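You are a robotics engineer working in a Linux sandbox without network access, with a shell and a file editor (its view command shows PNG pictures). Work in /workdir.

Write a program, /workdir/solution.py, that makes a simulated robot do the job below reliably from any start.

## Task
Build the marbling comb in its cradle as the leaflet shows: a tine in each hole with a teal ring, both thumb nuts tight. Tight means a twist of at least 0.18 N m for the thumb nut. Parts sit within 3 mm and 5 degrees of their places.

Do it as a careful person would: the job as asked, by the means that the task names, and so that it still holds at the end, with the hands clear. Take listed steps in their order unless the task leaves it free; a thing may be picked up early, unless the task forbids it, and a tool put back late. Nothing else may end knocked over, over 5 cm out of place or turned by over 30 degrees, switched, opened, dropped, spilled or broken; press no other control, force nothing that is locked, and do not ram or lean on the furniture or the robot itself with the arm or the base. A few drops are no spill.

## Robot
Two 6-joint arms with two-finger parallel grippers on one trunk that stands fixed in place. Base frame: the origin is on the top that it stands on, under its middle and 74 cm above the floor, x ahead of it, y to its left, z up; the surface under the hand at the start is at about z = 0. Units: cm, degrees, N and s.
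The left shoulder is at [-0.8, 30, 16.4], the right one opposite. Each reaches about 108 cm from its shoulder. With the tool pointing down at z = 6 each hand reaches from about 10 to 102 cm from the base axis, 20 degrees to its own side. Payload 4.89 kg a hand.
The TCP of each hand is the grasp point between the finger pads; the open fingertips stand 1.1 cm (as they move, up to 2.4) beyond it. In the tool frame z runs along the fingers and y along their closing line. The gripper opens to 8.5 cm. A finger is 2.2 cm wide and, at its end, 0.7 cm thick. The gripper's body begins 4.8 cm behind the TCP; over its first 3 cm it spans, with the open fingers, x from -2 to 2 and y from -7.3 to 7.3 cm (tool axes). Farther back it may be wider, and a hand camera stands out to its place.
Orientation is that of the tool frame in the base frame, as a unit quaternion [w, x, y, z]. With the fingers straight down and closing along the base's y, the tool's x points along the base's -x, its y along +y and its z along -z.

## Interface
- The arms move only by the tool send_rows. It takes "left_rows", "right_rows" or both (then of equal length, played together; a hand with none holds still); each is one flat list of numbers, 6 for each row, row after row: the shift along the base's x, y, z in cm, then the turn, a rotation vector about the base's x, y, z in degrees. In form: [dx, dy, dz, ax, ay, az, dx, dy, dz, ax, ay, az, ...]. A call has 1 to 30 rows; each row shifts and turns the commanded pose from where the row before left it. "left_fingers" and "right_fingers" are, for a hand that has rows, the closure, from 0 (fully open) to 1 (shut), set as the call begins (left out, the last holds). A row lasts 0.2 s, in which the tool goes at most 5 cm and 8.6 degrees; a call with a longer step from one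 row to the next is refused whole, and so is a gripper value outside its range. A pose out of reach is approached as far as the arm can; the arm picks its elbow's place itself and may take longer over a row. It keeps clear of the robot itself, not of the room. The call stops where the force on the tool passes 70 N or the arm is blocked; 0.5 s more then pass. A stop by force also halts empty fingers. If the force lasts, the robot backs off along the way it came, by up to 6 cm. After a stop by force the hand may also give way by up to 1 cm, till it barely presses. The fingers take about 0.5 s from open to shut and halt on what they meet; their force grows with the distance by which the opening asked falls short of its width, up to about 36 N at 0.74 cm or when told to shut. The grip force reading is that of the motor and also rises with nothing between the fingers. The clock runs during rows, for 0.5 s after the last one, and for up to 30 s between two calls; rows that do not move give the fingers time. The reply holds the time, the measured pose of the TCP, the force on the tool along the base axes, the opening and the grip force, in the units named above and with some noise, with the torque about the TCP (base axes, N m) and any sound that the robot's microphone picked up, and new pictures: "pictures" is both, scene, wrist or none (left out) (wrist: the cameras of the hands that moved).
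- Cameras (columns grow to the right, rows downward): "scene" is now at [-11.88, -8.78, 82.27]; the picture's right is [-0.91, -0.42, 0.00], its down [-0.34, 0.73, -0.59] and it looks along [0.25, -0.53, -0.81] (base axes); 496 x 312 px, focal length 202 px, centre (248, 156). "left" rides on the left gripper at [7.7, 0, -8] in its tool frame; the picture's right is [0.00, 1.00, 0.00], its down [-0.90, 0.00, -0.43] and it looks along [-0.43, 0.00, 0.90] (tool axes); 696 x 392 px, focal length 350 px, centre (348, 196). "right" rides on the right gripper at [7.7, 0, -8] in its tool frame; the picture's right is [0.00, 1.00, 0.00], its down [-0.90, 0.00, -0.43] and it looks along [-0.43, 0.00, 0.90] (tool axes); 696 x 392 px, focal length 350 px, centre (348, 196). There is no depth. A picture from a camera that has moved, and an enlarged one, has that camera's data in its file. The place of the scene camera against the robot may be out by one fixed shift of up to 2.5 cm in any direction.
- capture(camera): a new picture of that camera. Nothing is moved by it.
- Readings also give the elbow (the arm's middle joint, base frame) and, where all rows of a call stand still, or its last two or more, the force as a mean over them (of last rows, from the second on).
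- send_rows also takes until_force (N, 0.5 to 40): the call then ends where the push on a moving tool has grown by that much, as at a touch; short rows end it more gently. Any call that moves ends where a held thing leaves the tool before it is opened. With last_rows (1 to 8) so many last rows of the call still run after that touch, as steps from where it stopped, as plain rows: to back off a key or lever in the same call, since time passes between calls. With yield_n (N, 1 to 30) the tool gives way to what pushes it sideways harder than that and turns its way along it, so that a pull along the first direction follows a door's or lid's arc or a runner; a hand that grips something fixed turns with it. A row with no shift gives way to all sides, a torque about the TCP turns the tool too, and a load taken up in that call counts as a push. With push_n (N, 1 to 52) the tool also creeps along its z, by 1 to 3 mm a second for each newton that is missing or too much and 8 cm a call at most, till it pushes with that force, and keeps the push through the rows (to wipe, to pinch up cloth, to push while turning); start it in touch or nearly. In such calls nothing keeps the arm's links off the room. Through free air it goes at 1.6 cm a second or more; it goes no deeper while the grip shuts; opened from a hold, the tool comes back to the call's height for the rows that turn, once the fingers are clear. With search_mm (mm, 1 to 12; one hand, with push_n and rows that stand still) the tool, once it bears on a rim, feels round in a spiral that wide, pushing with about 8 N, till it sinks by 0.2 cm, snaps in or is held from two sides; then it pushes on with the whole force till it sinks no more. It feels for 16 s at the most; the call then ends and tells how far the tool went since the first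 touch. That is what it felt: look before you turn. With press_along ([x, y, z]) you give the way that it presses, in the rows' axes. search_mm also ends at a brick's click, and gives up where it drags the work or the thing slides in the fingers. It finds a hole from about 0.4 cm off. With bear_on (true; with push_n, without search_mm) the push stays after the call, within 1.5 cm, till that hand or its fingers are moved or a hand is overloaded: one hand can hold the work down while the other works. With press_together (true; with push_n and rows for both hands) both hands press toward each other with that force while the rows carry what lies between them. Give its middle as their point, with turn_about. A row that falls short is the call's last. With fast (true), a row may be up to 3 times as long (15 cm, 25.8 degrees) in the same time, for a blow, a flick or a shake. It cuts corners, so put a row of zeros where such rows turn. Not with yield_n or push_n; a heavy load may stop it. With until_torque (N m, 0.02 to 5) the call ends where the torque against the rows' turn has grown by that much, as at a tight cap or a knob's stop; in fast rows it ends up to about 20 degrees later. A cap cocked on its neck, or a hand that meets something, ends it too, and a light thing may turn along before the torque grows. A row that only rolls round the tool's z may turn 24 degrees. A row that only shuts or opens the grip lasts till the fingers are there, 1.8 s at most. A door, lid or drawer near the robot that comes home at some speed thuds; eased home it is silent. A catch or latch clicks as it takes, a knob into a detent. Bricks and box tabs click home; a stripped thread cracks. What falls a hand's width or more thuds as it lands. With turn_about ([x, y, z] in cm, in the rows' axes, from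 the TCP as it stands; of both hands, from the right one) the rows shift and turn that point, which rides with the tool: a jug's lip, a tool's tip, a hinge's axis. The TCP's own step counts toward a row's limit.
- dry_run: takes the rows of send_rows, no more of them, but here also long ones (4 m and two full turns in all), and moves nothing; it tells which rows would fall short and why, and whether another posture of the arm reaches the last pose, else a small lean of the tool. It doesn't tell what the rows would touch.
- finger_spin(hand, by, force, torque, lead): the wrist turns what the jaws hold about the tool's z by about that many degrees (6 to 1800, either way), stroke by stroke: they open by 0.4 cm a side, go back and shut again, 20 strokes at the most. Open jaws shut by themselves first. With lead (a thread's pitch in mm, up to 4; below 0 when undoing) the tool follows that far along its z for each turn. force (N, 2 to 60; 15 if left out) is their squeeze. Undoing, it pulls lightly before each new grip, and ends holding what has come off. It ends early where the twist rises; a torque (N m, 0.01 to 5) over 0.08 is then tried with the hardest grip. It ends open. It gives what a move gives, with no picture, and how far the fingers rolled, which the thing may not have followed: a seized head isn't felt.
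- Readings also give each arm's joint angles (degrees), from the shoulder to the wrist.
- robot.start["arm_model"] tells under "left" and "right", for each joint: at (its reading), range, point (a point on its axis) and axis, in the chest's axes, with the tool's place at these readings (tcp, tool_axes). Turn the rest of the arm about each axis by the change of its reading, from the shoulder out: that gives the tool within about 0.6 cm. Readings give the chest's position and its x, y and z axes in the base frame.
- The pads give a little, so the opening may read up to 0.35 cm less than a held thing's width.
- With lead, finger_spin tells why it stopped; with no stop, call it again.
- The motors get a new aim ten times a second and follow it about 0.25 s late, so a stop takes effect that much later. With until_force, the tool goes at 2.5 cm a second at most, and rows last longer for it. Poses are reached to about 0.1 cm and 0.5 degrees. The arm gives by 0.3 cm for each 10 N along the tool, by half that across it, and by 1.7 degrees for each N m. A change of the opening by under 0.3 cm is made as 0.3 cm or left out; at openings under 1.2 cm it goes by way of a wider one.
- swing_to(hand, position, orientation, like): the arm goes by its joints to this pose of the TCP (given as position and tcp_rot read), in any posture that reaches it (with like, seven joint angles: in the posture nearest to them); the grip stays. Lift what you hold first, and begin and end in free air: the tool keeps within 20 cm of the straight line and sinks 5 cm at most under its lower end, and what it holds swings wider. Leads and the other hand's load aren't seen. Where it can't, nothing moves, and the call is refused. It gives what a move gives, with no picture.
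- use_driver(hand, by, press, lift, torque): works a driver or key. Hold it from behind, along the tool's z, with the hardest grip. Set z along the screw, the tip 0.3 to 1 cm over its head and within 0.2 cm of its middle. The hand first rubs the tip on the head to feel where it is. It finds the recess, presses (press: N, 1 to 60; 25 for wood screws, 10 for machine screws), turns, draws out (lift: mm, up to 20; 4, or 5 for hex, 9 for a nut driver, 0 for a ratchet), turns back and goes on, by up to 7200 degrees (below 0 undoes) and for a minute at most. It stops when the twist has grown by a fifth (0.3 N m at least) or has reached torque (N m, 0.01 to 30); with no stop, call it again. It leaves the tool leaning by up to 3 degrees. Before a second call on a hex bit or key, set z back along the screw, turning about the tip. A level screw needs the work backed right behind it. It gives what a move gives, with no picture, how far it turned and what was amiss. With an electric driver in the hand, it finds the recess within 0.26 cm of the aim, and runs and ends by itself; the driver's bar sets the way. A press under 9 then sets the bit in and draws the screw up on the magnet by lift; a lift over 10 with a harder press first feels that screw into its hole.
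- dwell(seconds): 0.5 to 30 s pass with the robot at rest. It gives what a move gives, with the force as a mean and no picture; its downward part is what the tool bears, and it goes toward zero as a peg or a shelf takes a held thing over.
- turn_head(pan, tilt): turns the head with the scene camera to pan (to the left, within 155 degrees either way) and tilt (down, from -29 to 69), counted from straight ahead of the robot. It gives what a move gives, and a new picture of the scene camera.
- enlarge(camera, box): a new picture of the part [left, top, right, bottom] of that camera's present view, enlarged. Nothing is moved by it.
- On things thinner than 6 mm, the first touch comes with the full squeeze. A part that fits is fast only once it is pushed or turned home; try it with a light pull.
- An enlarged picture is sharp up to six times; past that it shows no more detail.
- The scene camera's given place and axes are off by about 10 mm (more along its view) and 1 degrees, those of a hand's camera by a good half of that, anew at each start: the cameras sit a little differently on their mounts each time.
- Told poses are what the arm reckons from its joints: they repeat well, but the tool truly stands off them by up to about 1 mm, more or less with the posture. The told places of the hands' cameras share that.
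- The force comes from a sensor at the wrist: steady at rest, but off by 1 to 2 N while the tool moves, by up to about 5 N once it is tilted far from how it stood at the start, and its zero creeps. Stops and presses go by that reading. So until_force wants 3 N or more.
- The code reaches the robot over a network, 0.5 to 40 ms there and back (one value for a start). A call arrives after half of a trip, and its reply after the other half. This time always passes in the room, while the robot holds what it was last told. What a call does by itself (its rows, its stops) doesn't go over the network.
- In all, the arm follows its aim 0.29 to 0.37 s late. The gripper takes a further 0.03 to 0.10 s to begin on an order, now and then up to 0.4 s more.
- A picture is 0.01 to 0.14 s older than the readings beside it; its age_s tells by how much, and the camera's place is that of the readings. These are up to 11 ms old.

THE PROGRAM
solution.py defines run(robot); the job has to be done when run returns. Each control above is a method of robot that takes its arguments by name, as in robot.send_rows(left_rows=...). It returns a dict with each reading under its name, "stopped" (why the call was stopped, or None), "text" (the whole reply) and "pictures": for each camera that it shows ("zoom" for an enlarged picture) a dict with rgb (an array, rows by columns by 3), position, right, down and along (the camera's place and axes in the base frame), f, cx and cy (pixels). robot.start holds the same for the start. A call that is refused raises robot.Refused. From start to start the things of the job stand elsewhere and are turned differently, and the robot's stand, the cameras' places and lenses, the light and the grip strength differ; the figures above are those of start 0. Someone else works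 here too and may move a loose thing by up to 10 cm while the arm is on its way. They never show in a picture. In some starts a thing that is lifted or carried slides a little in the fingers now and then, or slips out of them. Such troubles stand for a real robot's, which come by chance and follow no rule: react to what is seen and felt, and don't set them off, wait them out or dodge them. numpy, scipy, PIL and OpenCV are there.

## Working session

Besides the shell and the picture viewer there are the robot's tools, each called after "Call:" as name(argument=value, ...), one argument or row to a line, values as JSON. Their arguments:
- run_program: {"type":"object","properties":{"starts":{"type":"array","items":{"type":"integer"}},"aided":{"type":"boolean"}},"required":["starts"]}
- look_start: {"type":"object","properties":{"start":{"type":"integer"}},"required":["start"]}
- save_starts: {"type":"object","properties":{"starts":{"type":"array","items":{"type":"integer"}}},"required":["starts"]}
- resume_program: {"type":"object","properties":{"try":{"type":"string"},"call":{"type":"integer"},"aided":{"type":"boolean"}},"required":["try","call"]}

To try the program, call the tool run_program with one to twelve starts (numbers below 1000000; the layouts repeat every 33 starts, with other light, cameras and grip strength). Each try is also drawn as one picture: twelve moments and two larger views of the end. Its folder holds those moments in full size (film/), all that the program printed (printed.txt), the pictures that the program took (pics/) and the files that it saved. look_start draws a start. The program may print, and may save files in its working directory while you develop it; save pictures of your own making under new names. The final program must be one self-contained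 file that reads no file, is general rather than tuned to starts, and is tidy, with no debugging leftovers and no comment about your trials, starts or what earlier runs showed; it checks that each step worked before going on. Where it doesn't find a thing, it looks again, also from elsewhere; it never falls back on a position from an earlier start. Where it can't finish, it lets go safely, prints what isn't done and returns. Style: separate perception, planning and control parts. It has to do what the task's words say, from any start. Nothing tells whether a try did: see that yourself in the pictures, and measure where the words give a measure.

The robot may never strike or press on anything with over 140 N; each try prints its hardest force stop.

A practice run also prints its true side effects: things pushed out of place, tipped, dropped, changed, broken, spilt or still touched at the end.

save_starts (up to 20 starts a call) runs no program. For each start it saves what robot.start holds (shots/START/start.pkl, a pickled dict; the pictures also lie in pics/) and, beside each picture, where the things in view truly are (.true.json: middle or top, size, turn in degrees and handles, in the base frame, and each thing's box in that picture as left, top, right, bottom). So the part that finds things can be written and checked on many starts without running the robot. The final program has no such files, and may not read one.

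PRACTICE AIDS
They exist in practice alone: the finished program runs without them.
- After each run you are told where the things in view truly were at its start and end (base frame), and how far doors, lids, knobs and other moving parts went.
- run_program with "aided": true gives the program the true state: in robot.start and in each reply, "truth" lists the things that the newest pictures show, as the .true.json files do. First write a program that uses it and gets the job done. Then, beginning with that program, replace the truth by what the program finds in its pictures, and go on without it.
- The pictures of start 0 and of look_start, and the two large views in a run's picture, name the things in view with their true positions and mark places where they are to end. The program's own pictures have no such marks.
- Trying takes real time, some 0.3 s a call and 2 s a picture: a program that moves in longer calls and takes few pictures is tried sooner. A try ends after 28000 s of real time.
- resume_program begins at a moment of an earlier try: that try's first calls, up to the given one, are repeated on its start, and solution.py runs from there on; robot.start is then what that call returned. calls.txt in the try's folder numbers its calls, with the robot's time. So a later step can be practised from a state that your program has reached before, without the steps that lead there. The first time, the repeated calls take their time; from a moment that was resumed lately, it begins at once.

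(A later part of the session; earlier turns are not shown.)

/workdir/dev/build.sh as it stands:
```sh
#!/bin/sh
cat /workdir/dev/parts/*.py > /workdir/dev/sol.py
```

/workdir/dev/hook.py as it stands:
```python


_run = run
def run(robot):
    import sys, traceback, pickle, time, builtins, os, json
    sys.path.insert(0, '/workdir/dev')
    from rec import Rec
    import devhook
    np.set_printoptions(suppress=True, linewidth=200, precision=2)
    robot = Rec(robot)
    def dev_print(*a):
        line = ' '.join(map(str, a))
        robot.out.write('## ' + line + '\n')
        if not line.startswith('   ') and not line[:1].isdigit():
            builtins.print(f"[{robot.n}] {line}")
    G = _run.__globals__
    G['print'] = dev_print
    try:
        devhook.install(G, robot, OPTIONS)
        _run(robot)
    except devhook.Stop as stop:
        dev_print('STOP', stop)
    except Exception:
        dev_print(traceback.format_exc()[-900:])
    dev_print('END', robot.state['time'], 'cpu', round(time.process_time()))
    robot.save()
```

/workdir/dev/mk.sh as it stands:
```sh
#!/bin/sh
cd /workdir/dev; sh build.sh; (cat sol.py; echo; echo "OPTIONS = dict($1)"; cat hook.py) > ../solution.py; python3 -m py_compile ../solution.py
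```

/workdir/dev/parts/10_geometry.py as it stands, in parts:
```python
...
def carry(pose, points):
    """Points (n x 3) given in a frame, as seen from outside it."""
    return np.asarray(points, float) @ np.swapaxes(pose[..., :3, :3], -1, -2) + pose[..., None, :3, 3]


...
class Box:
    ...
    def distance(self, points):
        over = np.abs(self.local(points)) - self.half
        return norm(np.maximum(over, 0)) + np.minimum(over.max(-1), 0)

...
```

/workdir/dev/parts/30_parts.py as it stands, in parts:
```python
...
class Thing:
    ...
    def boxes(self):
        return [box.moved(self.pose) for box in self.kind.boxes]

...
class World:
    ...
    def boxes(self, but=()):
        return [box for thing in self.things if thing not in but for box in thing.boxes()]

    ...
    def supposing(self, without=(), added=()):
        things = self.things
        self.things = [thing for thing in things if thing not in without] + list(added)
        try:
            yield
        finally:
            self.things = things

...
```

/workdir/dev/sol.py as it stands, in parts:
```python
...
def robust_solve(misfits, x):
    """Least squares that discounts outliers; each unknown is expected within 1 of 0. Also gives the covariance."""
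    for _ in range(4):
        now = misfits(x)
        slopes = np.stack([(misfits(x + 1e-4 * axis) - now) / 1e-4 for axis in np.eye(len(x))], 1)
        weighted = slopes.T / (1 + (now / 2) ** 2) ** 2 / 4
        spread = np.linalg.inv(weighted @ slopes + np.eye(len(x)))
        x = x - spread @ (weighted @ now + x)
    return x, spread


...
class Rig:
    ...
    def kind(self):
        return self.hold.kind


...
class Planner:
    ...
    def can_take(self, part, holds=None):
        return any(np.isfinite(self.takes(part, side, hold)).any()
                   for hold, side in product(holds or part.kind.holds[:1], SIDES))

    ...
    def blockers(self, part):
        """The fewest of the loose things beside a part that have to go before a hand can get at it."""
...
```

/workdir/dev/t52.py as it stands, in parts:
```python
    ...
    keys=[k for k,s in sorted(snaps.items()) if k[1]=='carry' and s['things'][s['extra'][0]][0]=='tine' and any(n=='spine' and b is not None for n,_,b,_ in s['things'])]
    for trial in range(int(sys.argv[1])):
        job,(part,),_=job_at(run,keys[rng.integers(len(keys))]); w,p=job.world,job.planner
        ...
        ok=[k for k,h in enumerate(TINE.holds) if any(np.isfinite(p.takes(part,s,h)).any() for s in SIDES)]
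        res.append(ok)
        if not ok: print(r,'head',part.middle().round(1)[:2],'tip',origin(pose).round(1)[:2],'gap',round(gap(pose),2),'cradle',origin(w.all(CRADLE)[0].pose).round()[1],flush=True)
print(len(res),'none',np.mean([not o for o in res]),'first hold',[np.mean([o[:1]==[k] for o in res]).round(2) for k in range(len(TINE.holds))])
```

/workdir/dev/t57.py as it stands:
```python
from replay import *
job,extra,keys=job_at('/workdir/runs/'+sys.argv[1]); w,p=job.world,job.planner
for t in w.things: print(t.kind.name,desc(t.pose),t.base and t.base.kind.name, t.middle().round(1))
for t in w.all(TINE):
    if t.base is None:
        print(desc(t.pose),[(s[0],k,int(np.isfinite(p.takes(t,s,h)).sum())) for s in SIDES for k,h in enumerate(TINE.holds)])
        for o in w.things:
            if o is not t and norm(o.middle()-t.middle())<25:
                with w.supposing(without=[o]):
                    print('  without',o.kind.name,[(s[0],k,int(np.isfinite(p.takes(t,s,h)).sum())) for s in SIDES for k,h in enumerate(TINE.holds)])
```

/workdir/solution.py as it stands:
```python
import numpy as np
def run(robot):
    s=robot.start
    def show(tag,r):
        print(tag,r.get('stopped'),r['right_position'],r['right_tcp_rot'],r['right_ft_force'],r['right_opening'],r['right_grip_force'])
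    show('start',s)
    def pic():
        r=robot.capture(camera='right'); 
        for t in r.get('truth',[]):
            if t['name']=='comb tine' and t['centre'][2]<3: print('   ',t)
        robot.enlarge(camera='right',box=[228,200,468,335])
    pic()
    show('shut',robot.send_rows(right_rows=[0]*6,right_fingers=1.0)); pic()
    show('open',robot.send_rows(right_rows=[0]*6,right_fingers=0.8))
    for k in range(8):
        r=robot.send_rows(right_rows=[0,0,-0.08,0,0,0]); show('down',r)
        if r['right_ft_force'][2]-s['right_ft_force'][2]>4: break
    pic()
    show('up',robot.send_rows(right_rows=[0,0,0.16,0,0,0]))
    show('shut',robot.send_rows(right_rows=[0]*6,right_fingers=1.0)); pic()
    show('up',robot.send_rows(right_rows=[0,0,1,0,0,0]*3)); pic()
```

```bash
cd /workdir/dev; python3 - <<'EOF'
s=open('t52.py').read()
s=s.replace("""        res.append(ok)
""","""        if not ok and p.blockers(part): ok=[3]
        res.append(ok)
        if not ok:
            P=carry(pose,[(0,0,z) for z in (0.1,1,2,3,4,5.3)])
            o=min(w.things,key=lambda t: 99 if t is part else min(b.distance(P).min() for b in t.boxes()))
            with w.supposing(without=[o]): fr=p.can_take(part,TINE.holds)
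            print(o.kind.name,'reach' if not fr else 'BLOCK',[round(min(b.distance(P[k]) for b in o.boxes()),1) for k in (0,5)],end=' ')
""").replace("range(len(TINE.holds))","range(4)").replace("    for trial in range","    for trial in range(int(sys.argv[1])) if keys else []:  # ")
open('t52.py','w').write(s)
EOF
ls -d /workdir/runs/04[0-4]_*/snaps.pkl | wc -l; R=$(ls -d /workdir/runs/0{39,40,41,42,44}_*/snaps.pkl | xargs -n1 dirname | xargs -n1 basename | tr '\n' ' '); echo $R; timeout 560 python3 t52.py 14 $R
```

```text
16
040_start100 040_start103 040_start106 040_start109 041_start106 041_start109 041_start121 041_start124 042_start101 042_start104 042_start107 042_start112 042_start120 042_start215 044_start330 044_start344
cradle reach [np.float64(3.0), np.float64(1.3)] 042_start101 head [ 15.2 -53. ] tip [ 15.1 -58.3] gap 0.69 cradle -41.0
cradle reach [np.float64(0.5), np.float64(0.6)] 042_start101 head [ 25.1 -37.7] tip [ 25.  -32.4] gap 0.03 cradle -41.0
cradle reach [np.float64(3.0), np.float64(0.7)] 042_start101 head [ 15.8 -30.5] tip [ 13.5 -35.2] gap 0.09 cradle -41.0
cradle reach [np.float64(4.2), np.float64(0.7)] 042_start104 head [ 25.1 -48. ] tip [ 28.7 -51.9] gap 0.08 cradle -41.0
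tine holder BLOCK [np.float64(2.3), np.float64(1.2)] 042_start104 head [ 26.8 -14.9] tip [ 22.3 -17.7] gap 0.0 cradle -41.0
tine reach [np.float64(2.2), np.float64(0.7)] 042_start120 head [ 20.9 -24.8] tip [ 26.  -26.2] gap 0.07 cradle -41.0
cradle reach [np.float64(0.6), np.float64(3.3)] 042_start120 head [ 13.2 -49.1] tip [ 15.9 -44.6] gap 0.5 cradle -41.0
cradle reach [np.float64(0.8), np.float64(3.4)] 042_start215 head [ 27.9 -52.2] tip [ 25.2 -47.7] gap 0.67 cradle -41.0
leaflet BLOCK [np.float64(0.2), np.float64(0.6)] 042_start215 head [ 42.6 -22.7] tip [ 43. -28.] gap 0.04 cradle -41.0
cradle reach [np.float64(4.4), np.float64(0.6)] 044_start330 head [ 15.9 -37.7] tip [ 12.1 -34.1] gap 0.02 cradle -46.0
cradle reach [np.float64(2.7), np.float64(2.7)] 044_start330 head [ 13.8 -39.3] tip [ 13.8 -44.5] gap 0.01 cradle -46.0
cradle reach [np.float64(6.6), np.float64(3.6)] 044_start344 head [ 12.9 -46.6] tip [  9.8 -50.9] gap 0.11 cradle -46.0
cradle reach [np.float64(5.8), np.float64(0.6)] 044_start344 head [ 15.9 -33.7] tip [ 10.6 -33.5] gap 0.0 cradle -46.0
112 none 0.11607142857142858 first hold [np.float64(0.35), np.float64(0.28), np.float64(0.24), np.float64(0.02)]ls: cannot access '/workdir/runs/039_*/snaps.pkl': No such file or directory
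```

```bash
cd /workdir/dev; sh mk.sh "no_screw=True,extra='/workdir/dev/x_slip.py',p=dict(tine=.5,nut=0,bar=0,spine=0),most=3,seed=5"
```

```text
(no output)
```

Call:
run_program(
  starts=[408,409,410,411,412,413,414,415,416,417,418,419],
)

```text
start 408: the program ran to its end; ended at 833 s after 621 calls; force stops 0; side effects: none; picture: runs/047_start408/film.png
truly, at the start (base frame, cm): comb spine middle [28.8, -20.8, 2.4], turned 101.0 degrees; comb tine middle [17.3, 1.0, 3.3], turned -108.0 degrees; comb tine middle [15.9, -2.7, 3.3], turned -108.0 degrees; comb tine middle [14.5, -6.5, 3.3], turned -108.0 degrees; comb handle bar middle [36.5, -51.7, 1.8], turned -94.0 degrees; thumb nut middle [37.8, -12.3, 0.7], turned -57.0 degrees; thumb nut middle [25.2, -72.0, 0.7], turned 162.0 degrees; tine holder middle [15.6, -73.2, 1.4], turned -76.0 degrees
truly, at the end (base frame, cm): comb spine middle [20.5, -41.0, 7.2], turned 90.0 degrees; comb tine middle [21.4, -48.5, 4.3], turned -74.0 degrees; comb handle bar middle [20.5, -41.0, 9.0], turned -90.0 degrees; thumb nut middle [20.5, -51.4, 9.7], turned 127.0 degrees; thumb nut middle [20.5, -30.6, 9.7], turned -31.0 degrees; comb leaflet middle [53.5, -43.8, 13.3], turned -95.0 degrees; tine holder middle [15.5, -73.1, 1.4], turned -76.0 degrees
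[86] Trying again, as TEST DROP tine at [ 38. -27.   5.].
[152] Trying again, as the part slipped from the right hand.
[185] Trying again, as the fingers missed the tine.
[277] Trying again, as TEST DROP tine at [ 19. -23.  21.].
[621] STOP nuts placed
[621] END 832.9 cpu 112

start 409: the program ran to its end; ended at 767 s after 533 calls; force stops 0; side effects: none; picture: runs/047_start409/film.png
truly, at the start (base frame, cm): comb spine middle [6.5, -23.7, 2.4], turned -161.0 degrees; comb tine middle [13.0, -74.2, 3.3], turned -58.0 degrees; comb tine middle [15.2, -77.6, 3.3], turned -58.0 degrees; comb tine middle [17.5, -80.9, 3.3], turned -58.0 degrees; comb handle bar middle [31.6, -54.8, 1.8], turned 76.0 degrees; thumb nut middle [34.4, -33.3, 0.7], turned -137.0 degrees; thumb nut middle [9.2, -53.3, 0.7], turned 158.0 degrees; tine holder middle [15.3, -77.6, 1.4], turned -56.0 degrees
truly, at the end (base frame, cm): comb spine middle [20.4, -41.0, 7.2], turned -90.0 degrees; comb tine middle [19.5, -33.5, 4.3], turned 15.0 degrees; comb tine middle [41.9, -40.3, 0.4], turned 171.0 degrees; comb tine middle [21.3, -36.5, 4.3], turned -105.0 degrees; comb tine middle [21.4, -42.5, 4.3], turned 46.0 degrees; comb tine middle [21.3, -48.5, 4.3], turned -65.0 degrees; comb handle bar middle [31.6, -54.8, 1.8], turned 76.0 degrees; thumb nut middle [34.4, -33.3, 0.7], turned -137.0 degrees; thumb nut middle [30.0, -18.0, 0.7], turned 158.0 degrees; frame leaflet middle [51.9, 45.0, 13.3], turned -90.0 degrees; short frame bar middle [23.0, 27.1, 0.9], turned 3.0 degrees; short frame bar middle [23.0, 19.1, 0.9], turned -3.0 degrees
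[83] Trying again, as TEST DROP tine at [ 33. -40.  12.].
[275] Trying again, as TEST DROP tine at [ 20. -34.  16.].
[291] A step failed, as no hand can carry the tine.
[489] Trying again, as TEST DROP tine at [ 29. -33.  11.].
[530] A step failed, as no hand can carry the tine.
[530] A step failed, as no hand can carry the tine.
[533] Not done: set the tines, lay the handle bar, start the nuts, tighten the nuts.
[533] END 766.8 cpu 99

start 410: the program ran to its end; ended at 854 s after 643 calls; force stops 0; side effects: none; picture: runs/047_start410/film.png
truly, at the start (base frame, cm): comb tine middle [29.3, -72.9, 3.3], turned -109.0 degrees; comb tine middle [28.0, -76.8, 3.3], turned -109.0 degrees; comb tine middle [26.9, -80.6, 3.3], turned -109.0 degrees; comb handle bar middle [33.1, -54.5, 1.8], turned 87.0 degrees; thumb nut middle [40.4, -71.8, 0.7], turned -74.0 degrees; tine holder middle [28.0, -76.8, 1.4], turned -107.0 degrees; short frame bar middle [23.0, 14.1, 0.9], turned -3.0 degrees; tine holder middle [17.6, -11.3, 1.4], turned -61.0 degrees; short frame bar middle [23.0, 22.1, 0.9], turned 3.0 degrees
truly, at the end (base frame, cm): comb spine middle [20.5, -46.0, 7.2], turned 90.0 degrees; comb tine middle [21.4, -53.5, 4.3], turned -94.0 degrees; comb handle bar middle [20.4, -46.0, 9.0], turned 90.0 degrees; thumb nut middle [20.5, -35.6, 9.7], turned -36.0 degrees; thumb nut middle [20.4, -56.4, 9.7], turned -123.0 degrees; comb leaflet middle [52.5, -47.0, 13.3], turned -90.0 degrees; tine holder middle [28.0, -76.8, 1.4], turned -107.0 degrees; tine holder middle [17.6, -11.3, 1.4], turned -61.0 degrees
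[270] Trying again, as TEST DROP tine at [ 19. -19.  17.].
[303] Trying again, as TEST DROP tine at [ 24. -40.  17.].
[364] Trying again, as TEST DROP tine at [ 24. -33.  13.].
[643] STOP nuts placed
[643] END 854.2 cpu 98

start 411: the program ran to its end; ended at 751 s after 527 calls; force stops 0; side effects: none; picture: runs/047_start411/film.png
truly, at the start (base frame, cm): comb spine middle [30.7, -31.5, 2.4], turned 90.0 degrees; comb tine middle [28.0, -64.8, 3.3], turned -85.0 degrees; comb tine middle [28.4, -68.8, 3.3], turned -85.0 degrees; comb tine middle [28.9, -72.8, 3.3], turned -85.0 degrees; comb handle bar middle [22.5, -55.3, 1.8], turned -170.0 degrees; thumb nut middle [30.0, -15.3, 0.7], turned -131.0 degrees; thumb nut middle [35.7, -63.7, 0.7], turned -166.0 degrees; tine holder middle [21.1, -8.8, 1.4], turned -112.0 degrees; comb leaflet middle [54.9, -29.3, 13.3], turned -81.0 degrees; walnut bow tie middle [34.0, 14.5, 0.7], turned 8.0 degrees; walnut bow tie middle [28.5, 14.5, 0.7], turned 3.0 degrees; tine holder middle [28.5, -68.8, 1.4], turned -83.0 degrees
truly, at the end (base frame, cm): comb spine middle [20.5, -36.0, 7.2], turned -90.0 degrees; comb handle bar middle [20.5, -35.9, 9.0], turned -90.0 degrees; thumb nut middle [20.5, -46.4, 9.7], turned -123.0 degrees; thumb nut middle [20.5, -25.6, 9.7], turned -37.0 degrees; tine holder middle [28.5, -68.8, 1.4], turned -83.0 degrees; comb leaflet middle [54.9, -29.3, 13.3], turned -81.0 degrees; tine holder middle [21.1, -8.8, 1.4], turned -112.0 degrees
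[45] Trying again, as the part slipped from the right hand.
[109] Trying again, as TEST DROP tine at [ 23. -24.  20.].
[173] Trying again, as TEST DROP tine at [ 19. -33.  16.].
[199] Trying again, as TEST DROP tine at [ 22. -32.  19.].
[392] Trying again, as the handle bar is not where it was.
[452] Trying again, as the part slipped from the right hand.
[527] STOP nuts placed
[527] END 750.6 cpu 115

start 412: the program ran to its end; ended at 2535 s after 1464 calls; force stops 0; side effects: none; picture: runs/047_start412/film.png
truly, at the start (base frame, cm): comb spine middle [20.3, -20.5, 2.4], turned 9.0 degrees; comb tine middle [27.2, -4.7, 3.3], turned -56.0 degrees; comb tine middle [29.3, -8.1, 3.3], turned -56.0 degrees; comb tine middle [31.4, -11.5, 3.3], turned -56.0 degrees; comb tine middle [13.3, -64.3, 3.3], turned -94.0 degrees; comb tine middle [13.1, -68.3, 3.3], turned -94.0 degrees; comb tine middle [13.0, -72.3, 3.3], turned -94.0 degrees; comb handle bar middle [42.0, -81.6, 1.8], turned 70.0 degrees; thumb nut middle [30.8, -44.1, 0.7], turned -116.0 degrees; thumb nut middle [28.3, -61.2, 0.7], turned -3.0 degrees; tine holder middle [29.2, -8.1, 1.4], turned -58.0 degrees; tine holder middle [13.1, -68.3, 1.4], turned -92.0 degrees
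truly, at the end (base frame, cm): comb spine middle [20.3, -20.5, 2.4], turned 9.0 degrees; comb tine middle [27.2, -4.7, 3.3], turned -56.0 degrees; comb tine middle [29.3, -8.1, 3.3], turned -56.0 degrees; comb tine middle [31.4, -11.5, 3.3], turned -56.0 degrees; comb tine middle [31.8, -36.5, 0.4], turned 177.0 degrees; comb tine middle [18.4, -11.9, 0.4], turned -89.0 degrees; comb handle bar middle [38.0, -34.2, 1.8], turned 90.0 degrees; thumb nut middle [30.8, -44.1, 0.7], turned -116.0 degrees; thumb nut middle [30.0, -28.1, 0.7], turned 27.0 degrees
[44] Trying again, as the handle bar cannot be brought over its place.
[45] Trying elsewhere, as the handle bar cannot be brought over its place.
[46] Trying elsewhere, as the handle bar cannot be brought over its place.
[217] Trying again, as TEST DROP tine at [ 26. -61.  13.].
[569] A step failed, as the tine was not found again.
[1020] A step failed, as the tine was not found again.
[1461] A step failed, as the tine was not found again.
[1464] Not done: fetch the far parts, seat the spine, set the tines, lay the handle bar, start the nuts, tighten the nuts.
[1464] END 2535.2 cpu 670

start 413: the program ran to its end; ended at 718 s after 592 calls; force stops 0; side effects: none; picture: runs/047_start413/film.png
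truly, at the start (base frame, cm): comb spine middle [33.3, -32.7, 2.4], turned -114.0 degrees; comb tine middle [31.6, -68.2, 3.3], turned -97.0 degrees; comb tine middle [31.1, -72.2, 3.3], turned -97.0 degrees; comb tine middle [30.8, -76.2, 3.3], turned -97.0 degrees; comb handle bar middle [4.5, -68.2, 1.8], turned -65.0 degrees; thumb nut middle [46.9, -13.8, 0.7], turned -130.0 degrees; thumb nut middle [27.1, -82.4, 0.7], turned -120.0 degrees; tine holder middle [31.2, -72.2, 1.4], turned -95.0 degrees; comb leaflet middle [53.4, -40.6, 13.3], turned -88.0 degrees
truly, at the end (base frame, cm): comb spine middle [20.5, -41.0, 7.2], turned -90.0 degrees; comb handle bar middle [20.5, -41.0, 9.0], turned -90.0 degrees; thumb nut middle [20.5, -51.4, 9.7], turned 139.0 degrees; comb leaflet middle [53.4, -40.6, 13.3], turned -88.0 degrees; tine holder middle [31.2, -72.2, 1.4], turned -95.0 degrees
[137] Trying again, as TEST DROP tine at [ 38. -39.   5.].
[592] STOP nuts placed
[592] END 718.0 cpu 74

start 414: the program ran to its end; ended at 1069 s after 830 calls; force stops 0; side effects: none; picture: runs/047_start414/film.png
truly, at the start (base frame, cm): comb spine middle [13.7, -20.2, 2.4], turned 16.0 degrees; comb tine middle [27.1, -77.1, 3.3], turned -75.0 degrees; comb handle bar middle [25.9, -60.3, 1.8], turned 13.0 degrees; thumb nut middle [30.3, -41.1, 0.7], turned 55.0 degrees; thumb nut middle [17.1, -75.3, 0.7], turned -138.0 degrees; comb leaflet middle [56.2, -45.3, 13.3], turned -94.0 degrees; walnut bow tie middle [34.0, 9.5, 0.7], turned 8.0 degrees; walnut bow tie middle [28.5, 9.5, 0.7], turned 3.0 degrees; tine holder middle [18.8, -6.4, 1.4], turned -88.0 degrees; tine holder middle [25.9, -73.3, 1.4], turned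 -73.0 degrees; short frame bar middle [23.0, 19.1, 0.9], turned -3.0 degrees
truly, at the end (base frame, cm): comb spine middle [20.5, -41.0, 7.2], turned 90.0 degrees; comb handle bar middle [20.5, -41.0, 9.0], turned 90.0 degrees; thumb nut middle [20.5, -51.4, 9.7], turned 84.0 degrees; thumb nut middle [20.5, -30.6, 9.7], turned -143.0 degrees; tine holder middle [25.9, -73.3, 1.4], turned -73.0 degrees; comb leaflet middle [56.2, -45.3, 13.3], turned -94.0 degrees; tine holder middle [18.8, -6.4, 1.4], turned -88.0 degrees
[146] Trying again, as TEST DROP tine at [ 35. -62.  16.].
[208] Trying again, as TEST DROP tine at [ 33. -34.   5.].
[273] Trying again, as TEST DROP tine at [ 22. -24.  19.].
[442] Trying again, as the part slipped from the left hand.
[748] Trying again, as the thumb nut is not where it was.
[830] STOP nuts placed
[830] END 1068.6 cpu 137

start 415: the program ran to its end; ended at 785 s after 573 calls; force stops 0; side effects: none; picture: runs/047_start415/film.png
truly, at the start (base frame, cm): comb spine middle [13.9, -27.6, 2.4], turned 2.0 degrees; comb tine middle [15.0, -10.3, 3.3], turned -81.0 degrees; comb tine middle [15.5, -14.2, 3.3], turned -81.0 degrees; comb tine middle [15.9, -18.2, 3.3], turned -81.0 degrees; comb tine middle [38.9, -74.4, 3.3], turned -127.0 degrees; comb tine middle [36.5, -77.6, 3.3], turned -127.0 degrees; comb tine middle [34.2, -80.9, 3.3], turned -127.0 degrees; comb handle bar middle [39.7, -94.3, 1.8], turned 17.0 degrees; thumb nut middle [37.7, -27.0, 0.7], turned 131.0 degrees; thumb nut middle [34.8, -46.1, 0.7], turned 33.0 degrees; walnut bow tie middle [34.0, 4.5, 0.7], turned 8.0 degrees; walnut bow tie middle [28.5, 4.5, 0.7], turned 3.0 degrees; walnut bow tie middle [23.0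, 4.5, 0.7], turned -6.0 degrees; tine holder middle [36.5, -77.7, 1.4], turned -125.0 degrees; walnut bow tie middle [17.5, 4.5, 0.7], turned 4.0 degrees; tine holder middle [15.4, -14.2, 1.4], turned -83.0 degrees
truly, at the end (base frame, cm): comb spine middle [20.4, -46.0, 7.2], turned -90.0 degrees; comb tine middle [21.3, -47.5, 4.3], turned 13.0 degrees; comb tine middle [21.4, -53.5, 4.3], turned -150.0 degrees; comb handle bar middle [20.4, -46.0, 9.0], turned -90.0 degrees; thumb nut middle [20.5, -35.6, 9.7], turned 98.0 degrees; thumb nut middle [20.4, -56.4, 9.7], turned -9.0 degrees; comb leaflet middle [52.0, -37.3, 13.3], turned -92.0 degrees; tine holder middle [36.5, -77.7, 1.4], turned -125.0 degrees; tine holder middle [15.4, -14.2, 1.4], turned -83.0 degrees
[82] Trying again, as TEST DROP tine at [ 36. -78.  17.].
[104] Trying again, as TEST DROP tine at [ 37. -55.  12.].
[193] Trying again, as TEST DROP tine at [ 37. -47.  15.].
[573] STOP nuts placed
[573] END 784.5 cpu 95

start 416: the program ran to its end; ended at 787 s after 538 calls; force stops 0; side effects: none; picture: runs/047_start416/film.png
truly, at the start (base frame, cm): comb spine middle [32.4, -43.6, 2.4], turned -102.0 degrees; comb tine middle [21.4, -11.6, 3.3], turned -55.0 degrees; comb tine middle [23.6, -15.0, 3.3], turned -55.0 degrees; comb tine middle [25.7, -18.4, 3.3], turned -55.0 degrees; comb handle bar middle [22.3, -67.4, 1.8], turned 179.0 degrees; thumb nut middle [34.9, -23.5, 0.7], turned -92.0 degrees; thumb nut middle [37.9, -63.6, 0.7], turned -23.0 degrees; comb leaflet middle [50.0, -35.6, 13.3], turned -90.0 degrees; tine holder middle [23.5, -15.0, 1.4], turned -57.0 degrees; tine holder middle [16.2, -78.9, 1.4], turned -112.0 degrees
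truly, at the end (base frame, cm): comb spine middle [20.5, -41.0, 7.2], turned -90.0 degrees; comb tine middle [19.7, -33.6, 4.3], turned -60.0 degrees; comb tine middle [21.4, -42.5, 4.3], turned 159.0 degrees; comb tine middle [21.4, -36.6, 4.3], turned -135.0 degrees; comb tine middle [18.5, -25.4, 0.4], turned -78.0 degrees; comb tine middle [19.6, -45.6, 4.3], turned 172.0 degrees; comb tine middle [21.4, -48.5, 4.3], turned -13.0 degrees; comb handle bar middle [29.9, -66.0, 1.8], turned -120.0 degrees; thumb nut middle [34.9, -23.5, 0.7], turned -92.0 degrees; thumb nut middle [28.0, -24.1, 0.7], turned 49.0 degrees
[152] Trying again, as TEST DROP tine at [ 32. -15.   5.].
[209] Trying again, as the tine cannot be brought over its place.
[256] Trying again, as TEST DROP tine at [ 30. -44.  15.].
[344] Trying again, as TEST DROP tine at [ 22. -36.  16.].
[535] A step failed, as no hand can carry the tine.
[535] A step failed, as no hand can carry the tine.
[535] A step failed, as no hand can carry the tine.
[538] Not done: set the tines, lay the handle bar, start the nuts, tighten the nuts.
[538] END 787.3 cpu 161

start 417: the program ran to its end; ended at 929 s after 681 calls; force stops 0; side effects: none; picture: runs/047_start417/film.png
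truly, at the start (base frame, cm): comb spine middle [23.5, -18.3, 2.4], turned 179.0 degrees; comb tine middle [33.9, -71.0, 3.3], turned -112.0 degrees; comb tine middle [32.5, -74.8, 3.3], turned -112.0 degrees; comb tine middle [31.1, -78.5, 3.3], turned -112.0 degrees; comb handle bar middle [14.6, -60.2, 1.8], turned -13.0 degrees; thumb nut middle [15.5, 2.1, 0.7], turned 29.0 degrees; tine holder middle [32.5, -74.8, 1.4], turned -110.0 degrees; walnut bow tie middle [34.0, 9.5, 0.7], turned 8.0 degrees; tine holder middle [26.3, -6.6, 1.4], turned -88.0 degrees; walnut bow tie middle [28.5, 9.5, 0.7], turned 3.0 degrees; short frame bar middle [23.0, 19.1, 0.9], turned -3.0 degrees
truly, at the end (base frame, cm): comb spine middle [20.5, -41.0, 7.2], turned -90.0 degrees; comb handle bar middle [20.6, -40.9, 9.0], turned -90.0 degrees; thumb nut middle [20.5, -51.4, 9.7], turned 121.0 degrees; comb leaflet middle [48.0, -36.0, 13.3], turned -87.0 degrees; tine holder middle [32.5, -74.8, 1.4], turned -110.0 degrees; tine holder middle [26.3, -6.6, 1.4], turned -88.0 degrees
[189] Trying again, as TEST DROP tine at [ 30. -25.  13.].
[339] Trying again, as TEST DROP tine at [ 27. -20.  16.].
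[411] Trying again, as TEST DROP tine at [ 20. -33.  16.].
[681] STOP nuts placed
[681] END 929.2 cpu 138

start 418: the program ran to its end; ended at 638 s after 463 calls; force stops 0; side effects: none; picture: runs/047_start418/film.png
truly, at the start (base frame, cm): comb spine middle [33.7, -33.3, 2.4], turned -59.0 degrees; comb handle bar middle [35.1, -75.0, 1.8], turned 69.0 degrees; thumb nut middle [33.6, -51.0, 0.7], turned 31.0 degrees; tine holder middle [32.5, -7.8, 1.4], turned -129.0 degrees; comb leaflet middle [56.4, -37.8, 13.3], turned -90.0 degrees; tine holder middle [16.8, -69.5, 1.4], turned -83.0 degrees
truly, at the end (base frame, cm): comb spine middle [20.5, -41.0, 7.2], turned -90.0 degrees; comb tine middle [21.4, -42.5, 4.3], turned 165.0 degrees; comb tine middle [19.6, -45.5, 4.3], turned -45.0 degrees; comb tine middle [24.0, -50.2, 1.4], turned -148.0 degrees; comb tine middle [21.4, -48.5, 4.3], turned -76.0 degrees; thumb nut middle [33.6, -51.0, 0.7], turned 31.0 degrees; frame leaflet middle [51.9, 45.0, 13.3], turned -90.0 degrees; short frame bar middle [23.0, 27.1, 0.9], turned 3.0 degrees; short frame bar middle [23.0, 19.1, 0.9], turned -3.0 degrees
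[106] Trying again, as TEST DROP tine at [ 22. -67.  15.].
[142] Trying again, as TEST DROP tine at [ 40. -54.  15.].
[292] Trying again, as TEST DROP tine at [ 35. -12.  15.].
[416] Trying again, as the part slipped from the right hand.
[448] Trying again, as the fingers missed the tine.
[461] A step failed, as no hand can carry the tine.
[461] A step failed, as no hand can carry the tine.
[461] A step failed, as no hand can carry the tine.
[463] Not done: set the tines, lay the handle bar, start the nuts, tighten the nuts.
[463] END 637.9 cpu 92

start 419: the program ran to its end; ended at 600 s after 416 calls; force stops 0; side effects: none; picture: runs/047_start419/film.png
truly, at the start (base frame, cm): comb spine middle [32.2, 29.7, 2.4], turned -39.0 degrees; comb tine middle [39.8, 47.7, 3.3], turned -121.0 degrees; comb tine middle [37.6, 44.3, 3.3], turned -121.0 degrees; comb tine middle [35.5, 41.0, 3.3], turned -121.0 degrees; comb tine middle [10.7, -7.3, 3.3], turned -159.0 degrees; comb tine middle [6.9, -8.8, 3.3], turned -159.0 degrees; comb tine middle [3.2, -10.4, 3.3], turned -159.0 degrees; comb handle bar middle [20.6, 9.8, 1.8], turned 16.0 degrees; thumb nut middle [55.8, 34.9, 0.7], turned -155.0 degrees; thumb nut middle [-5.5, 12.0, 0.7], turned -60.0 degrees; comb leaflet middle [40.9, 0.4, 13.3], turned -130.0 degrees; walnut bow tie middle [47.4, 58.0, 0.7], turned -41.0 degrees
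truly, at the end (base frame, cm): comb spine middle [13.8, 20.2, 7.2], turned -135.0 degrees; comb tine middle [17.6, 22.7, 4.3], turned 154.0 degrees; comb tine middle [10.0, 17.6, 4.3], turned 149.0 degrees; comb tine middle [19.3, 22.8, 1.4], turned -14.0 degrees; comb tine middle [14.3, 21.9, 4.3], turned 60.0 degrees; comb tine middle [13.3, 18.5, 4.3], turned -89.0 degrees; comb handle bar middle [21.0, 10.0, 1.8], turned 16.0 degrees; thumb nut middle [55.8, 34.9, 0.7], turned -155.0 degrees; thumb nut middle [-5.5, 12.0, 0.7], turned -60.0 degrees; comb leaflet middle [41.4, 0.2, 13.3], turned -131.0 degrees
[77] Trying again, as TEST DROP tine at [18. 23. 16.].
[139] Trying again, as TEST DROP tine at [17. 17. 16.].
[164] Trying again, as the tine is not where it was.
[179] A step failed, as no hand can carry the tine.
[225] Trying again, as TEST DROP tine at [13. 19. 16.].
[255] Trying again, as the part slipped from the right hand.
[414] A step failed, as no hand can carry the tine.
[414] A step failed, as no hand can carry the tine.
[416] Not done: set the tines, lay the handle bar, start the nuts, tighten the nuts.
[416] END 599.7 cpu 103
```

```bash
cd /workdir/dev; for s in 409 416 418 419; do echo == $s; python3 t57.py 047_start$s | grep -v "without.*('l', 0, 0), ('l', 1, 0), ('l', 2, 0), ('r', 0, 0), ('r', 1, 0), ('r', 2, 0)" | grep -v "spine \[\|holder \["; done; grep "^##" ../runs/047_start412/trace.txt | grep -v "^##    \(held\|base\|mount\|refit\|tine sh\)" | head -70
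```

```text
== 409
leaflet (52.97,-39.11,0.00) yaw -93.03 tilt 0.0 None [ 52.5 -39.1  12.3]
cradle (20.41,-41.04,0.00) yaw 89.87 tilt 0.0 None [ 20.4 -41.    0.5]
tine holder (22.77,-6.31,-0.00) yaw 79.51 tilt 0.0 None [22.8 -6.3  1.4]
tine holder (15.24,-77.61,0.00) yaw 123.97 tilt 0.0 None [ 15.2 -77.6   1.4]
handle bar (31.55,-54.93,0.00) yaw 75.89 tilt 0.0 None [ 31.6 -54.9   0.6]
thumb nut (34.34,-33.38,0.00) yaw 0.00 tilt 0.0 None [ 34.3 -33.4   0.7]
thumb nut (30.07,-18.08,-0.00) yaw -0.00 tilt 0.0 None [ 30.1 -18.1   0.7]
spine (20.41,-41.04,4.80) yaw 89.87 tilt 0.0 cradle [ 20.4 -41.    5.5]
tine (41.31,-43.16,0.14) yaw 76.93 tilt 83.5 None [ 42.5 -38.    0.7]
(41.31,-43.16,0.14) yaw 76.93 tilt 83.5 [('l', 0, 0), ('l', 1, 0), ('l', 2, 0), ('r', 0, 0), ('r', 1, 0), ('r', 2, 0)]
  without leaflet [('l', 0, 3), ('l', 1, 12), ('l', 2, 30), ('r', 0, 3), ('r', 1, 18), ('r', 2, 50)]
== 416
leaflet (50.01,-35.51,0.00) yaw -89.80 tilt 0.0 None [ 49.5 -35.5  12.3]
cradle (20.57,-40.98,0.00) yaw 89.83 tilt 0.0 None [ 20.6 -41.    0.5]
tine holder (23.69,-15.08,0.00) yaw 122.22 tilt 0.0 None [ 23.7 -15.1   1.4]
tine holder (16.35,-78.84,-0.00) yaw 68.09 tilt 0.0 None [ 16.3 -78.8   1.4]
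thumb nut (35.00,-23.49,0.00) yaw 0.00 tilt 0.0 None [ 35.  -23.5   0.7]
handle bar (30.01,-65.94,0.00) yaw -119.88 tilt 0.0 None [ 30.  -65.9   0.6]
thumb nut (28.06,-23.98,-0.00) yaw 0.00 tilt 0.0 None [ 28.1 -24.    0.7]
tine (21.43,-24.55,0.06) yaw -164.40 tilt 83.5 None [ 16.4 -26.    0.7]
spine (20.57,-40.98,4.80) yaw 89.83 tilt 0.0 cradle [ 20.6 -41.    5.5]
(21.43,-24.55,0.06) yaw -164.40 tilt 83.5 [('l', 0, 0), ('l', 1, 0), ('l', 2, 0), ('r', 0, 0), ('r', 1, 0), ('r', 2, 0)]
  without cradle [('l', 0, 1), ('l', 1, 8), ('l', 2, 2), ('r', 0, 0), ('r', 1, 0), ('r', 2, 1)]
== 418
leaflet (55.59,-37.63,0.00) yaw -90.69 tilt 0.0 None [ 55.1 -37.6  12.3]
cradle (20.45,-40.97,0.00) yaw 89.95 tilt 0.0 None [ 20.5 -41.    0.5]
tine holder (32.48,-7.87,-0.00) yaw 50.69 tilt 0.0 None [32.5 -7.9  1.4]
tine holder (16.79,-69.44,-0.00) yaw 96.56 tilt 0.0 None [ 16.8 -69.4   1.4]
thumb nut (33.52,-50.97,0.00) yaw 0.00 tilt 0.0 None [ 33.5 -51.    0.7]
thumb nut (12.65,-9.15,0.00) yaw 0.00 tilt 0.0 None [12.7 -9.1  0.7]
handle bar (20.00,-12.01,-0.00) yaw -119.94 tilt 0.0 None [ 20.  -12.    0.6]
spine (20.45,-40.97,4.80) yaw 89.95 tilt 0.0 cradle [ 20.5 -41.    5.5]
tine (21.62,-48.62,1.64) yaw 175.31 tilt 100.6 None [ 25.9 -51.6   0.7]
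(21.62,-48.62,1.64) yaw 175.31 tilt 100.6 [('l', 0, 0), ('l', 1, 0), ('l', 2, 0), ('r', 0, 0), ('r', 1, 0), ('r', 2, 0)]
  without cradle [('l', 0, 0), ('l', 1, 0), ('l', 2, 39), ('r', 0, 0), ('r', 1, 0), ('r', 2, 57)]
== 419
leaflet (41.16,0.30,0.00) yaw -130.27 tilt 0.0 None [40.8  0.6 12.3]
cradle (13.81,20.20,0.00) yaw 45.01 tilt 0.0 None [13.8 20.2  0.5]
tine holder (37.60,44.38,-0.00) yaw 57.31 tilt 0.0 None [37.6 44.4  1.4]
tine holder (6.90,-8.83,-0.00) yaw 22.60 tilt 0.0 None [ 6.9 -8.8  1.4]
handle bar (20.63,9.87,0.00) yaw 16.28 tilt 0.0 None [20.6  9.9  0.6]
thumb nut (-5.52,12.03,0.00) yaw 0.00 tilt 0.0 None [-5.5 12.   0.7]
thumb nut (55.87,34.87,0.00) yaw 0.00 tilt 0.0 None [55.9 34.9  0.7]
spine (13.81,20.20,4.80) yaw 45.01 tilt 0.0 cradle [13.8 20.2  5.5]
tine (21.34,24.97,1.42) yaw 144.10 tilt 88.2 None [17.7 21.1  1.6]
(21.34,24.97,1.42) yaw 144.10 tilt 88.2 [('l', 0, 0), ('l', 1, 0), ('l', 2, 0), ('r', 0, 0), ('r', 1, 0), ('r', 2, 0)]
## 73 carry handle bar right 0 4.7 [ 42.1 -81.6   0. ] [ 38. -34.   0.]
##    no way True [ -2.  -8. 144. 136.  91.  87.]
##    no way True [ -18.  -11.  147.  135.   89. -108.]
##    no way True [ -2.  -8. 143. 135.  91.  87.]
##    no way True [ -18.  -12.  146.  135.   89. -108.]
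##    no way True [ -2.  -8. 143. 135.  91.  87.]
##    no way True [ -18.  -12.  146.  134.   89. -108.]
## Trying again, as the handle bar cannot be brought over its place.
##    no way True [-62.   8. 128. 137.  91.  28.]
##    no way True [ -67.   15.  119.  133.   89. -157.]
##    no way True [-62.   8. 128. 136.  91.  28.]
##    no way True [ -67.   15.  118.  133.   89. -157.]
##    no way True [-62.   8. 128. 136.  91.  28.]
##    no way True [ -67.   15.  118.  132.   89. -157.]
## Trying elsewhere, as the handle bar cannot be brought over its place.
##    no way True [-66.   8. 128. 136.  91.  24.]
##    no way True [ -70.   15.  118.  133.   89. -160.]
##    no way True [-66.   8. 127. 136.  91.  24.]
##    no way True [ -70.   15.  118.  133.   89. -160.]
##    no way True [-66.   8. 127. 136.  91.  24.]
##    no way True [ -70.   15.  118.  132.   89. -160.]
## Trying elsewhere, as the handle bar cannot be brought over its place.
##    lowered 0.0 0.0 -0.08 [-1.   0.3  2.7]
##    lead [ 36.  -78.    0.6] 0.85
##    laid 1.3 1 1.3 0 False 1.0 1.0
##    located [ 36.07 -78.03   0.6 ] 0.0
## 135 carry handle bar right 0 4.3 [ 36.1 -78.    0. ] [ 38. -34.   0.]
##    lowered 0.0 0.0 -0.01 [-0.2  0.9  2.2]
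##    lies [ 0.02 -0.16  0.   -0.   -0.   -0.21]
## 167 carry thumb nut right 0 3.9 [ 28.4 -61.1   0. ] [ 30. -28.   0.]
##    lowered 0.0 0.0 -0.07 [-0.5  0.5 -0.6]
##    lies [ 0.01 -0.09 -0.    0.    0.   -0.  ]
## 205 carry tine right 0 8.2 [ 13.  -72.3   0.4] [ 21.3 -12.    0.1]
##    tine? 0.8 0.98 0.21
##    tine? 0.78 0.99 0.21
##    lowered 0.0 0.0 0.08 [-0.8 -0.4  1.2]
##    lies [ 0.02  0.11 -0.    0.   -0.   -0.48]
## 252 carry tine right 0 8.6 [ 13.2 -68.3   0.4] [ 32.  -39.3   0.1]
##    tine? 0.8 0.99 0.25
##    tine? 0.89 0.99 0.21
##    lowered 0.0 0.0 0.01 [ 0.1 -2.   0. ]
##    lies [ 0.34 -0.04 -0.    0.   -0.    9.16]
## 296 carry tine right 0 7.4 [ 13.3 -64.3   0.4] [ 34.  -57.3   0.1]
##    tine? 0.87 1.0 0.29
##    tine? 1.0 0.99 0.22
## Trying again, as TEST DROP tine at [ 26. -61.  13.].
##    lead [ 28.5 -68.8   0.7] 0.68
##    laid 0.0 92 0.2 84 False 0.2 1.0
##    laid 0.34 90 0.36 84 False 0.36 1.0
##    lead [ 14.4 -56.1   0.7] 0.59
##    laid 0.0 92 0.33 84 True 0.33 1.0
##    laid 0.0 95 0.14 84 True 0.14 1.0
##    lead [ 45.9 -62.6   0.7] 0.57
##    laid 0.53 96 0.53 84 True 0.53 0.62
##    lead [ 53.6 -67.6   0.7] 0.55
##    laid 0.0 104 0.17 84 True 0.17 0.59
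##    lead [ 17.7 -61.    0.7] 0.52
##    laid 0.0 64 0.31 84 False 0.31 1.0
##    laid 0.0 42 0.11 84 False 0.11 1.0
##    lead [ 26.1 -67.2   0.7] 0.52
##    laid 0.0 88 0.28 84 False 0.28 1.0
##    laid 0.35 90 0.36 84 False 0.36 1.0
##    lead [ 45.6 -56.8   0.7] 0.51
##    laid 0.42 93 0.5 84 True 0.5 0.75
##    lead [ 45.6 -59.4   0.7] 0.51
##    laid 0.0 95 0.25 84 True 0.25 1.0
##    lead [ 45.8 -64.8   0.7] 0.49
##    laid 0.27 108 0.23 84 True 0.27 0.68
##    lead [ 25.  -54.4   1.7] 0.48
##    laid 0.0 104 0.37 84 False 0.37 0.5
```

```bash
cd /workdir/dev; cat show.py; for s in 409 416 418 419; do echo == $s;  grep -n "TEST DROP\|slipped\|located\|missed\|no hand" ../runs/047_start$s/trace.txt | cut -c1-120; done
```

```text
from replay import *
run='/workdir/runs/'+sys.argv[1]; cols=int(sys.argv[2]); sc=float(sys.argv[3]); ims=[]
for a in sys.argv[4:]:
    lo,hi=(map(int,a.split('-')) if '-' in a else (int(a),int(a)))
    for v in load(run,lo-1,hi)[1]:
        if v.n>=lo:
            im=cv2.resize(v.rgb[...,::-1],(int(696*sc),int(392*sc)),interpolation=cv2.INTER_AREA).copy(); cv2.putText(im,f'{v.n} {v.name}',(3,14),0,.5,(0,0,255)); ims.append(im)
sheet(ims,cols)
== 409
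108:## Trying again, as TEST DROP tine at [ 33. -40.  12.].
126:##    located [ 25.29 -42.78   0.74] 83.5
376:## Trying again, as TEST DROP tine at [ 20. -34.  16.].
399:##    located [ 42.5  -38.03   0.74] 83.5
400:## A step failed, as no hand can carry the tine.
673:## Trying again, as TEST DROP tine at [ 29. -33.  11.].
691:##    located [ 28.4  -26.73   0.74] 83.5
733:## A step failed, as no hand can carry the tine.
734:## A step failed, as no hand can carry the tine.
== 416
197:## Trying again, as TEST DROP tine at [ 32. -15.   5.].
217:##    located [ 30.81 -19.1    0.74] 83.5
316:##    located [ 20.07 -66.     0.74] 83.5
340:## Trying again, as TEST DROP tine at [ 30. -44.  15.].
358:##    located [ 26.91 -45.59   0.7 ] 103.6
461:## Trying again, as TEST DROP tine at [ 22. -36.  16.].
484:##    located [ 34.71 -33.23   0.74] 83.5
738:## A step failed, as no hand can carry the tine.
739:## A step failed, as no hand can carry the tine.
740:## A step failed, as no hand can carry the tine.
== 418
142:## Trying again, as TEST DROP tine at [ 22. -67.  15.].
168:##    located [  9.38 -73.02   0.74] 83.5
192:## Trying again, as TEST DROP tine at [ 40. -54.  15.].
210:##    located [ 31.06 -58.17   0.74] 83.5
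410:## Trying again, as TEST DROP tine at [ 35. -12.  15.].
431:##    located [40.68 -9.22  0.74] 83.5
585:## Trying again, as the part slipped from the right hand.
609:##    located [ 26.21 -51.32   0.68] 104.5
628:## Trying again, as the fingers missed the tine.
646:##    located [ 25.88 -51.63   0.66] 100.6
647:## A step failed, as no hand can carry the tine.
648:## A step failed, as no hand can carry the tine.
649:## A step failed, as no hand can carry the tine.
== 419
100:## Trying again, as TEST DROP tine at [18. 23. 16.].
123:##    located [13.87 19.07  6.85] 84.4
185:## Trying again, as TEST DROP tine at [17. 17. 16.].
212:##    located [17.77 21.13  1.72] 100.6
241:##    located [17.72 21.11  1.59] 88.2
242:## A step failed, as no hand can carry the tine.
312:## Trying again, as TEST DROP tine at [13. 19. 16.].
335:##    located [14.54  8.22  1.78] 77.0
355:## Trying again, as the part slipped from the right hand.
373:##    located [10.9   8.08  1.8 ] 88.1
587:## A step failed, as no hand can carry the tine.
588:## A step failed, as no hand can carry the tine.
```

```bash
cd /workdir/dev; grep -v "^##    \(held\|base\|mount\)" ../runs/047_start412/trace.txt | awk '$1>=205 && $1<=240 || /^##/' | sed -n '/296 carry/,+45p' | cut -c1-170; python3 show.py 047_start412 3 0.7 214-250
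```

```text
## 296 carry tine right 0 7.4 [ 13.3 -64.3   0.4] [ 34.  -57.3   0.1]
##    refit tine holder 0.99 0.98 [ 0.08  0.04 -0.    0.   -0.   -0.05]
##    tine? 0.87 1.0 0.29
205 297.6 send_rows r n5 d[-2.72 -0.64 -2.91 -0.2 -0.47 -0.13]  p[18.64 -63.18 10.27] F[0.7 0.2 -1.5] T[-0.08 0.24 0.03] o2.36 g0.1 
206 297.6 capture
##    refit tine holder 1.0 0.98 [-0.05 -0.01 -0.    0.   -0.    0.02]
##    tine? 1.0 0.99 0.22
207 300.4 send_rows r n6 d[-3.42 -0.71 -3.57 -0.16 0.33 -0.06] {'until_force': 7} p[15.25 -63.86 6.74] F[0.7 0.4 -1.3] T[-0.09 0.23 0.04] o2.36 g0.0 
208 301.2 send_rows r n1 d[-0.03 -0.03 -0.04 0.15 -0.15 -0.04]  p[15.24 -63.87 6.65] F[0.4 0.4 -1.3] T[-0.08 0.21 0.03] o2.36 g0.0 
209 302.0 send_rows r n1 d[-0.02 -0.02 0.05 0.15 -0.15 -0.04]  p[15.16 -63.88 6.73] F[0.7 0.5 -1.6] T[-0.11 0.25 0.06] o2.36 g0.1 
210 302.8 send_rows r n1 d[0.06 -0.01 -0.03 0.15 -0.15 -0.04]  p[15.16 -63.88 6.73] F[0.5 0.5 -1.5] T[-0.1 0.23 0.05] o2.36 g0.1 
211 303.9 send_rows r n1 d[0.0 0.0 0.0 0.0 0.0 0.0] {'right_fingers': 1.0} p[15.25 -63.85 6.72] F[0.3 -0.7 -1.4] T[-0.06 0.27 0.0] o1.16 g33.7 
212 306.1 send_rows r n8 d[0.0 0.0 7.1 0.0 0.0 0.0]  p[15.24 -63.87 13.8] F[0.5 0.4 -1.9] T[-0.1 0.25 0.03] o1.16 g33.7 
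213 306.1 capture
214 306.1 enlarge
215 306.1 dry_run
216 309.5 send_rows r n13 d[8.64 2.0 -0.42 48.38 20.82 80.37]  p[23.88 -61.92 13.34] F[0.1 -0.9 -0.6] T[0.0 0.07 -0.08] o1.16 g34.2 
217 311.0 send_rows r n4 d[1.96 1.02 -0.06 9.18 7.6 18.36] {'right_fingers': 0.6} p[25.81 -60.9 13.25] F[0.0 -0.8 -1.0] T[-0.06 0.07 -0.05] o3.44 g0.1 
## Trying again, as TEST DROP tine at [ 26. -61.  13.].
218 312.0 send_rows r n1 d[0.0 0.0 0.0 0.0 0.0 0.0] {'right_fingers': 0.72} p[25.8 -60.91 13.26] F[0.3 -0.8 -0.9] T[-0.04 0.1 -0.08] o2.44 g0.2 
219 314.4 send_rows r n9 d[4.54 4.08 6.61 0.0 0.0 0.0]  p[30.36 -56.78 19.91] F[0.2 -0.9 -1.4] T[-0.06 0.12 -0.08] o2.44 g0.1 
220 314.4 dry_run
221 318.3 send_rows r n14 d[0.44 2.84 0.82 -6.36 -48.28 -68.0]  p[30.77 -53.99 20.79] F[-0.4 -0.4 -0.1] T[0.03 -0.04 0.0] o2.44 g0.1 
222 318.3 capture
223 318.3 dry_run
224 324.5 send_rows r n18 d[-1.27 -17.57 -0.06 4.33 0.06 -120.06]  p[29.49 -71.52 20.68] F[-0.2 0.7 -0.2] T[-0.08 0.01 0.02] o2.44 g0.0 
225 324.5 capture
226 324.5 dry_run
227 333.0 send_rows r n30 d[-1.85 8.9 2.18 52.86 -3.34 224.22]  p[27.68 -62.6 22.86] F[0.1 0.7 -1.2] T[-0.09 0.12 0.06] o2.44 g0.1 
228 334.2 send_rows r n3 d[-0.09 0.21 0.1 2.6 0.5 6.57]  p[27.59 -62.38 22.97] F[-0.1 0.1 -1.0] T[-0.01 0.08 0.02] o2.44 g0.0 
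229 334.2 capture
##    lead [ 28.5 -68.8   0.7] 0.68
230 334.2 dry_run
231 337.4 send_rows r n6 d[3.88 -7.64 -10.56 -0.11 0.32 0.03]  p[31.42 -70.04 12.33] F[0.4 0.7 -1.1] T[-0.1 0.16 0.08] o2.44 g0.0 
232 337.4 capture
233 337.4 enlarge
234 337.4 dry_run
235 343.4 send_rows r n19 d[-1.27 4.37 -0.64 -40.53 -28.62 -112.76]  p[30.13 -65.6 11.76] F[0.1 -0.4 0.2] T[0.03 0.01 0.01] o2.44 g0.0 
236 343.4 capture
237 343.4 enlarge
##    tine shown [0.92 0.21 0.02 0.   0.53]
##    tine shown [0.82 0.2  0.   0.   0.52]
##    laid 0.0 92 0.2 84 False 0.2 1.0
238 343.4 dry_run
239 350.1 send_rows r n18 d[-0.17 -7.56 -0.07 6.09 0.11 -120.02]  p[30.01 -73.16 11.68] F[-0.6 1.1 -0.3] T[-0.14 -0.05 0.02] o2.44 g0.1 
240 350.1 capture
```

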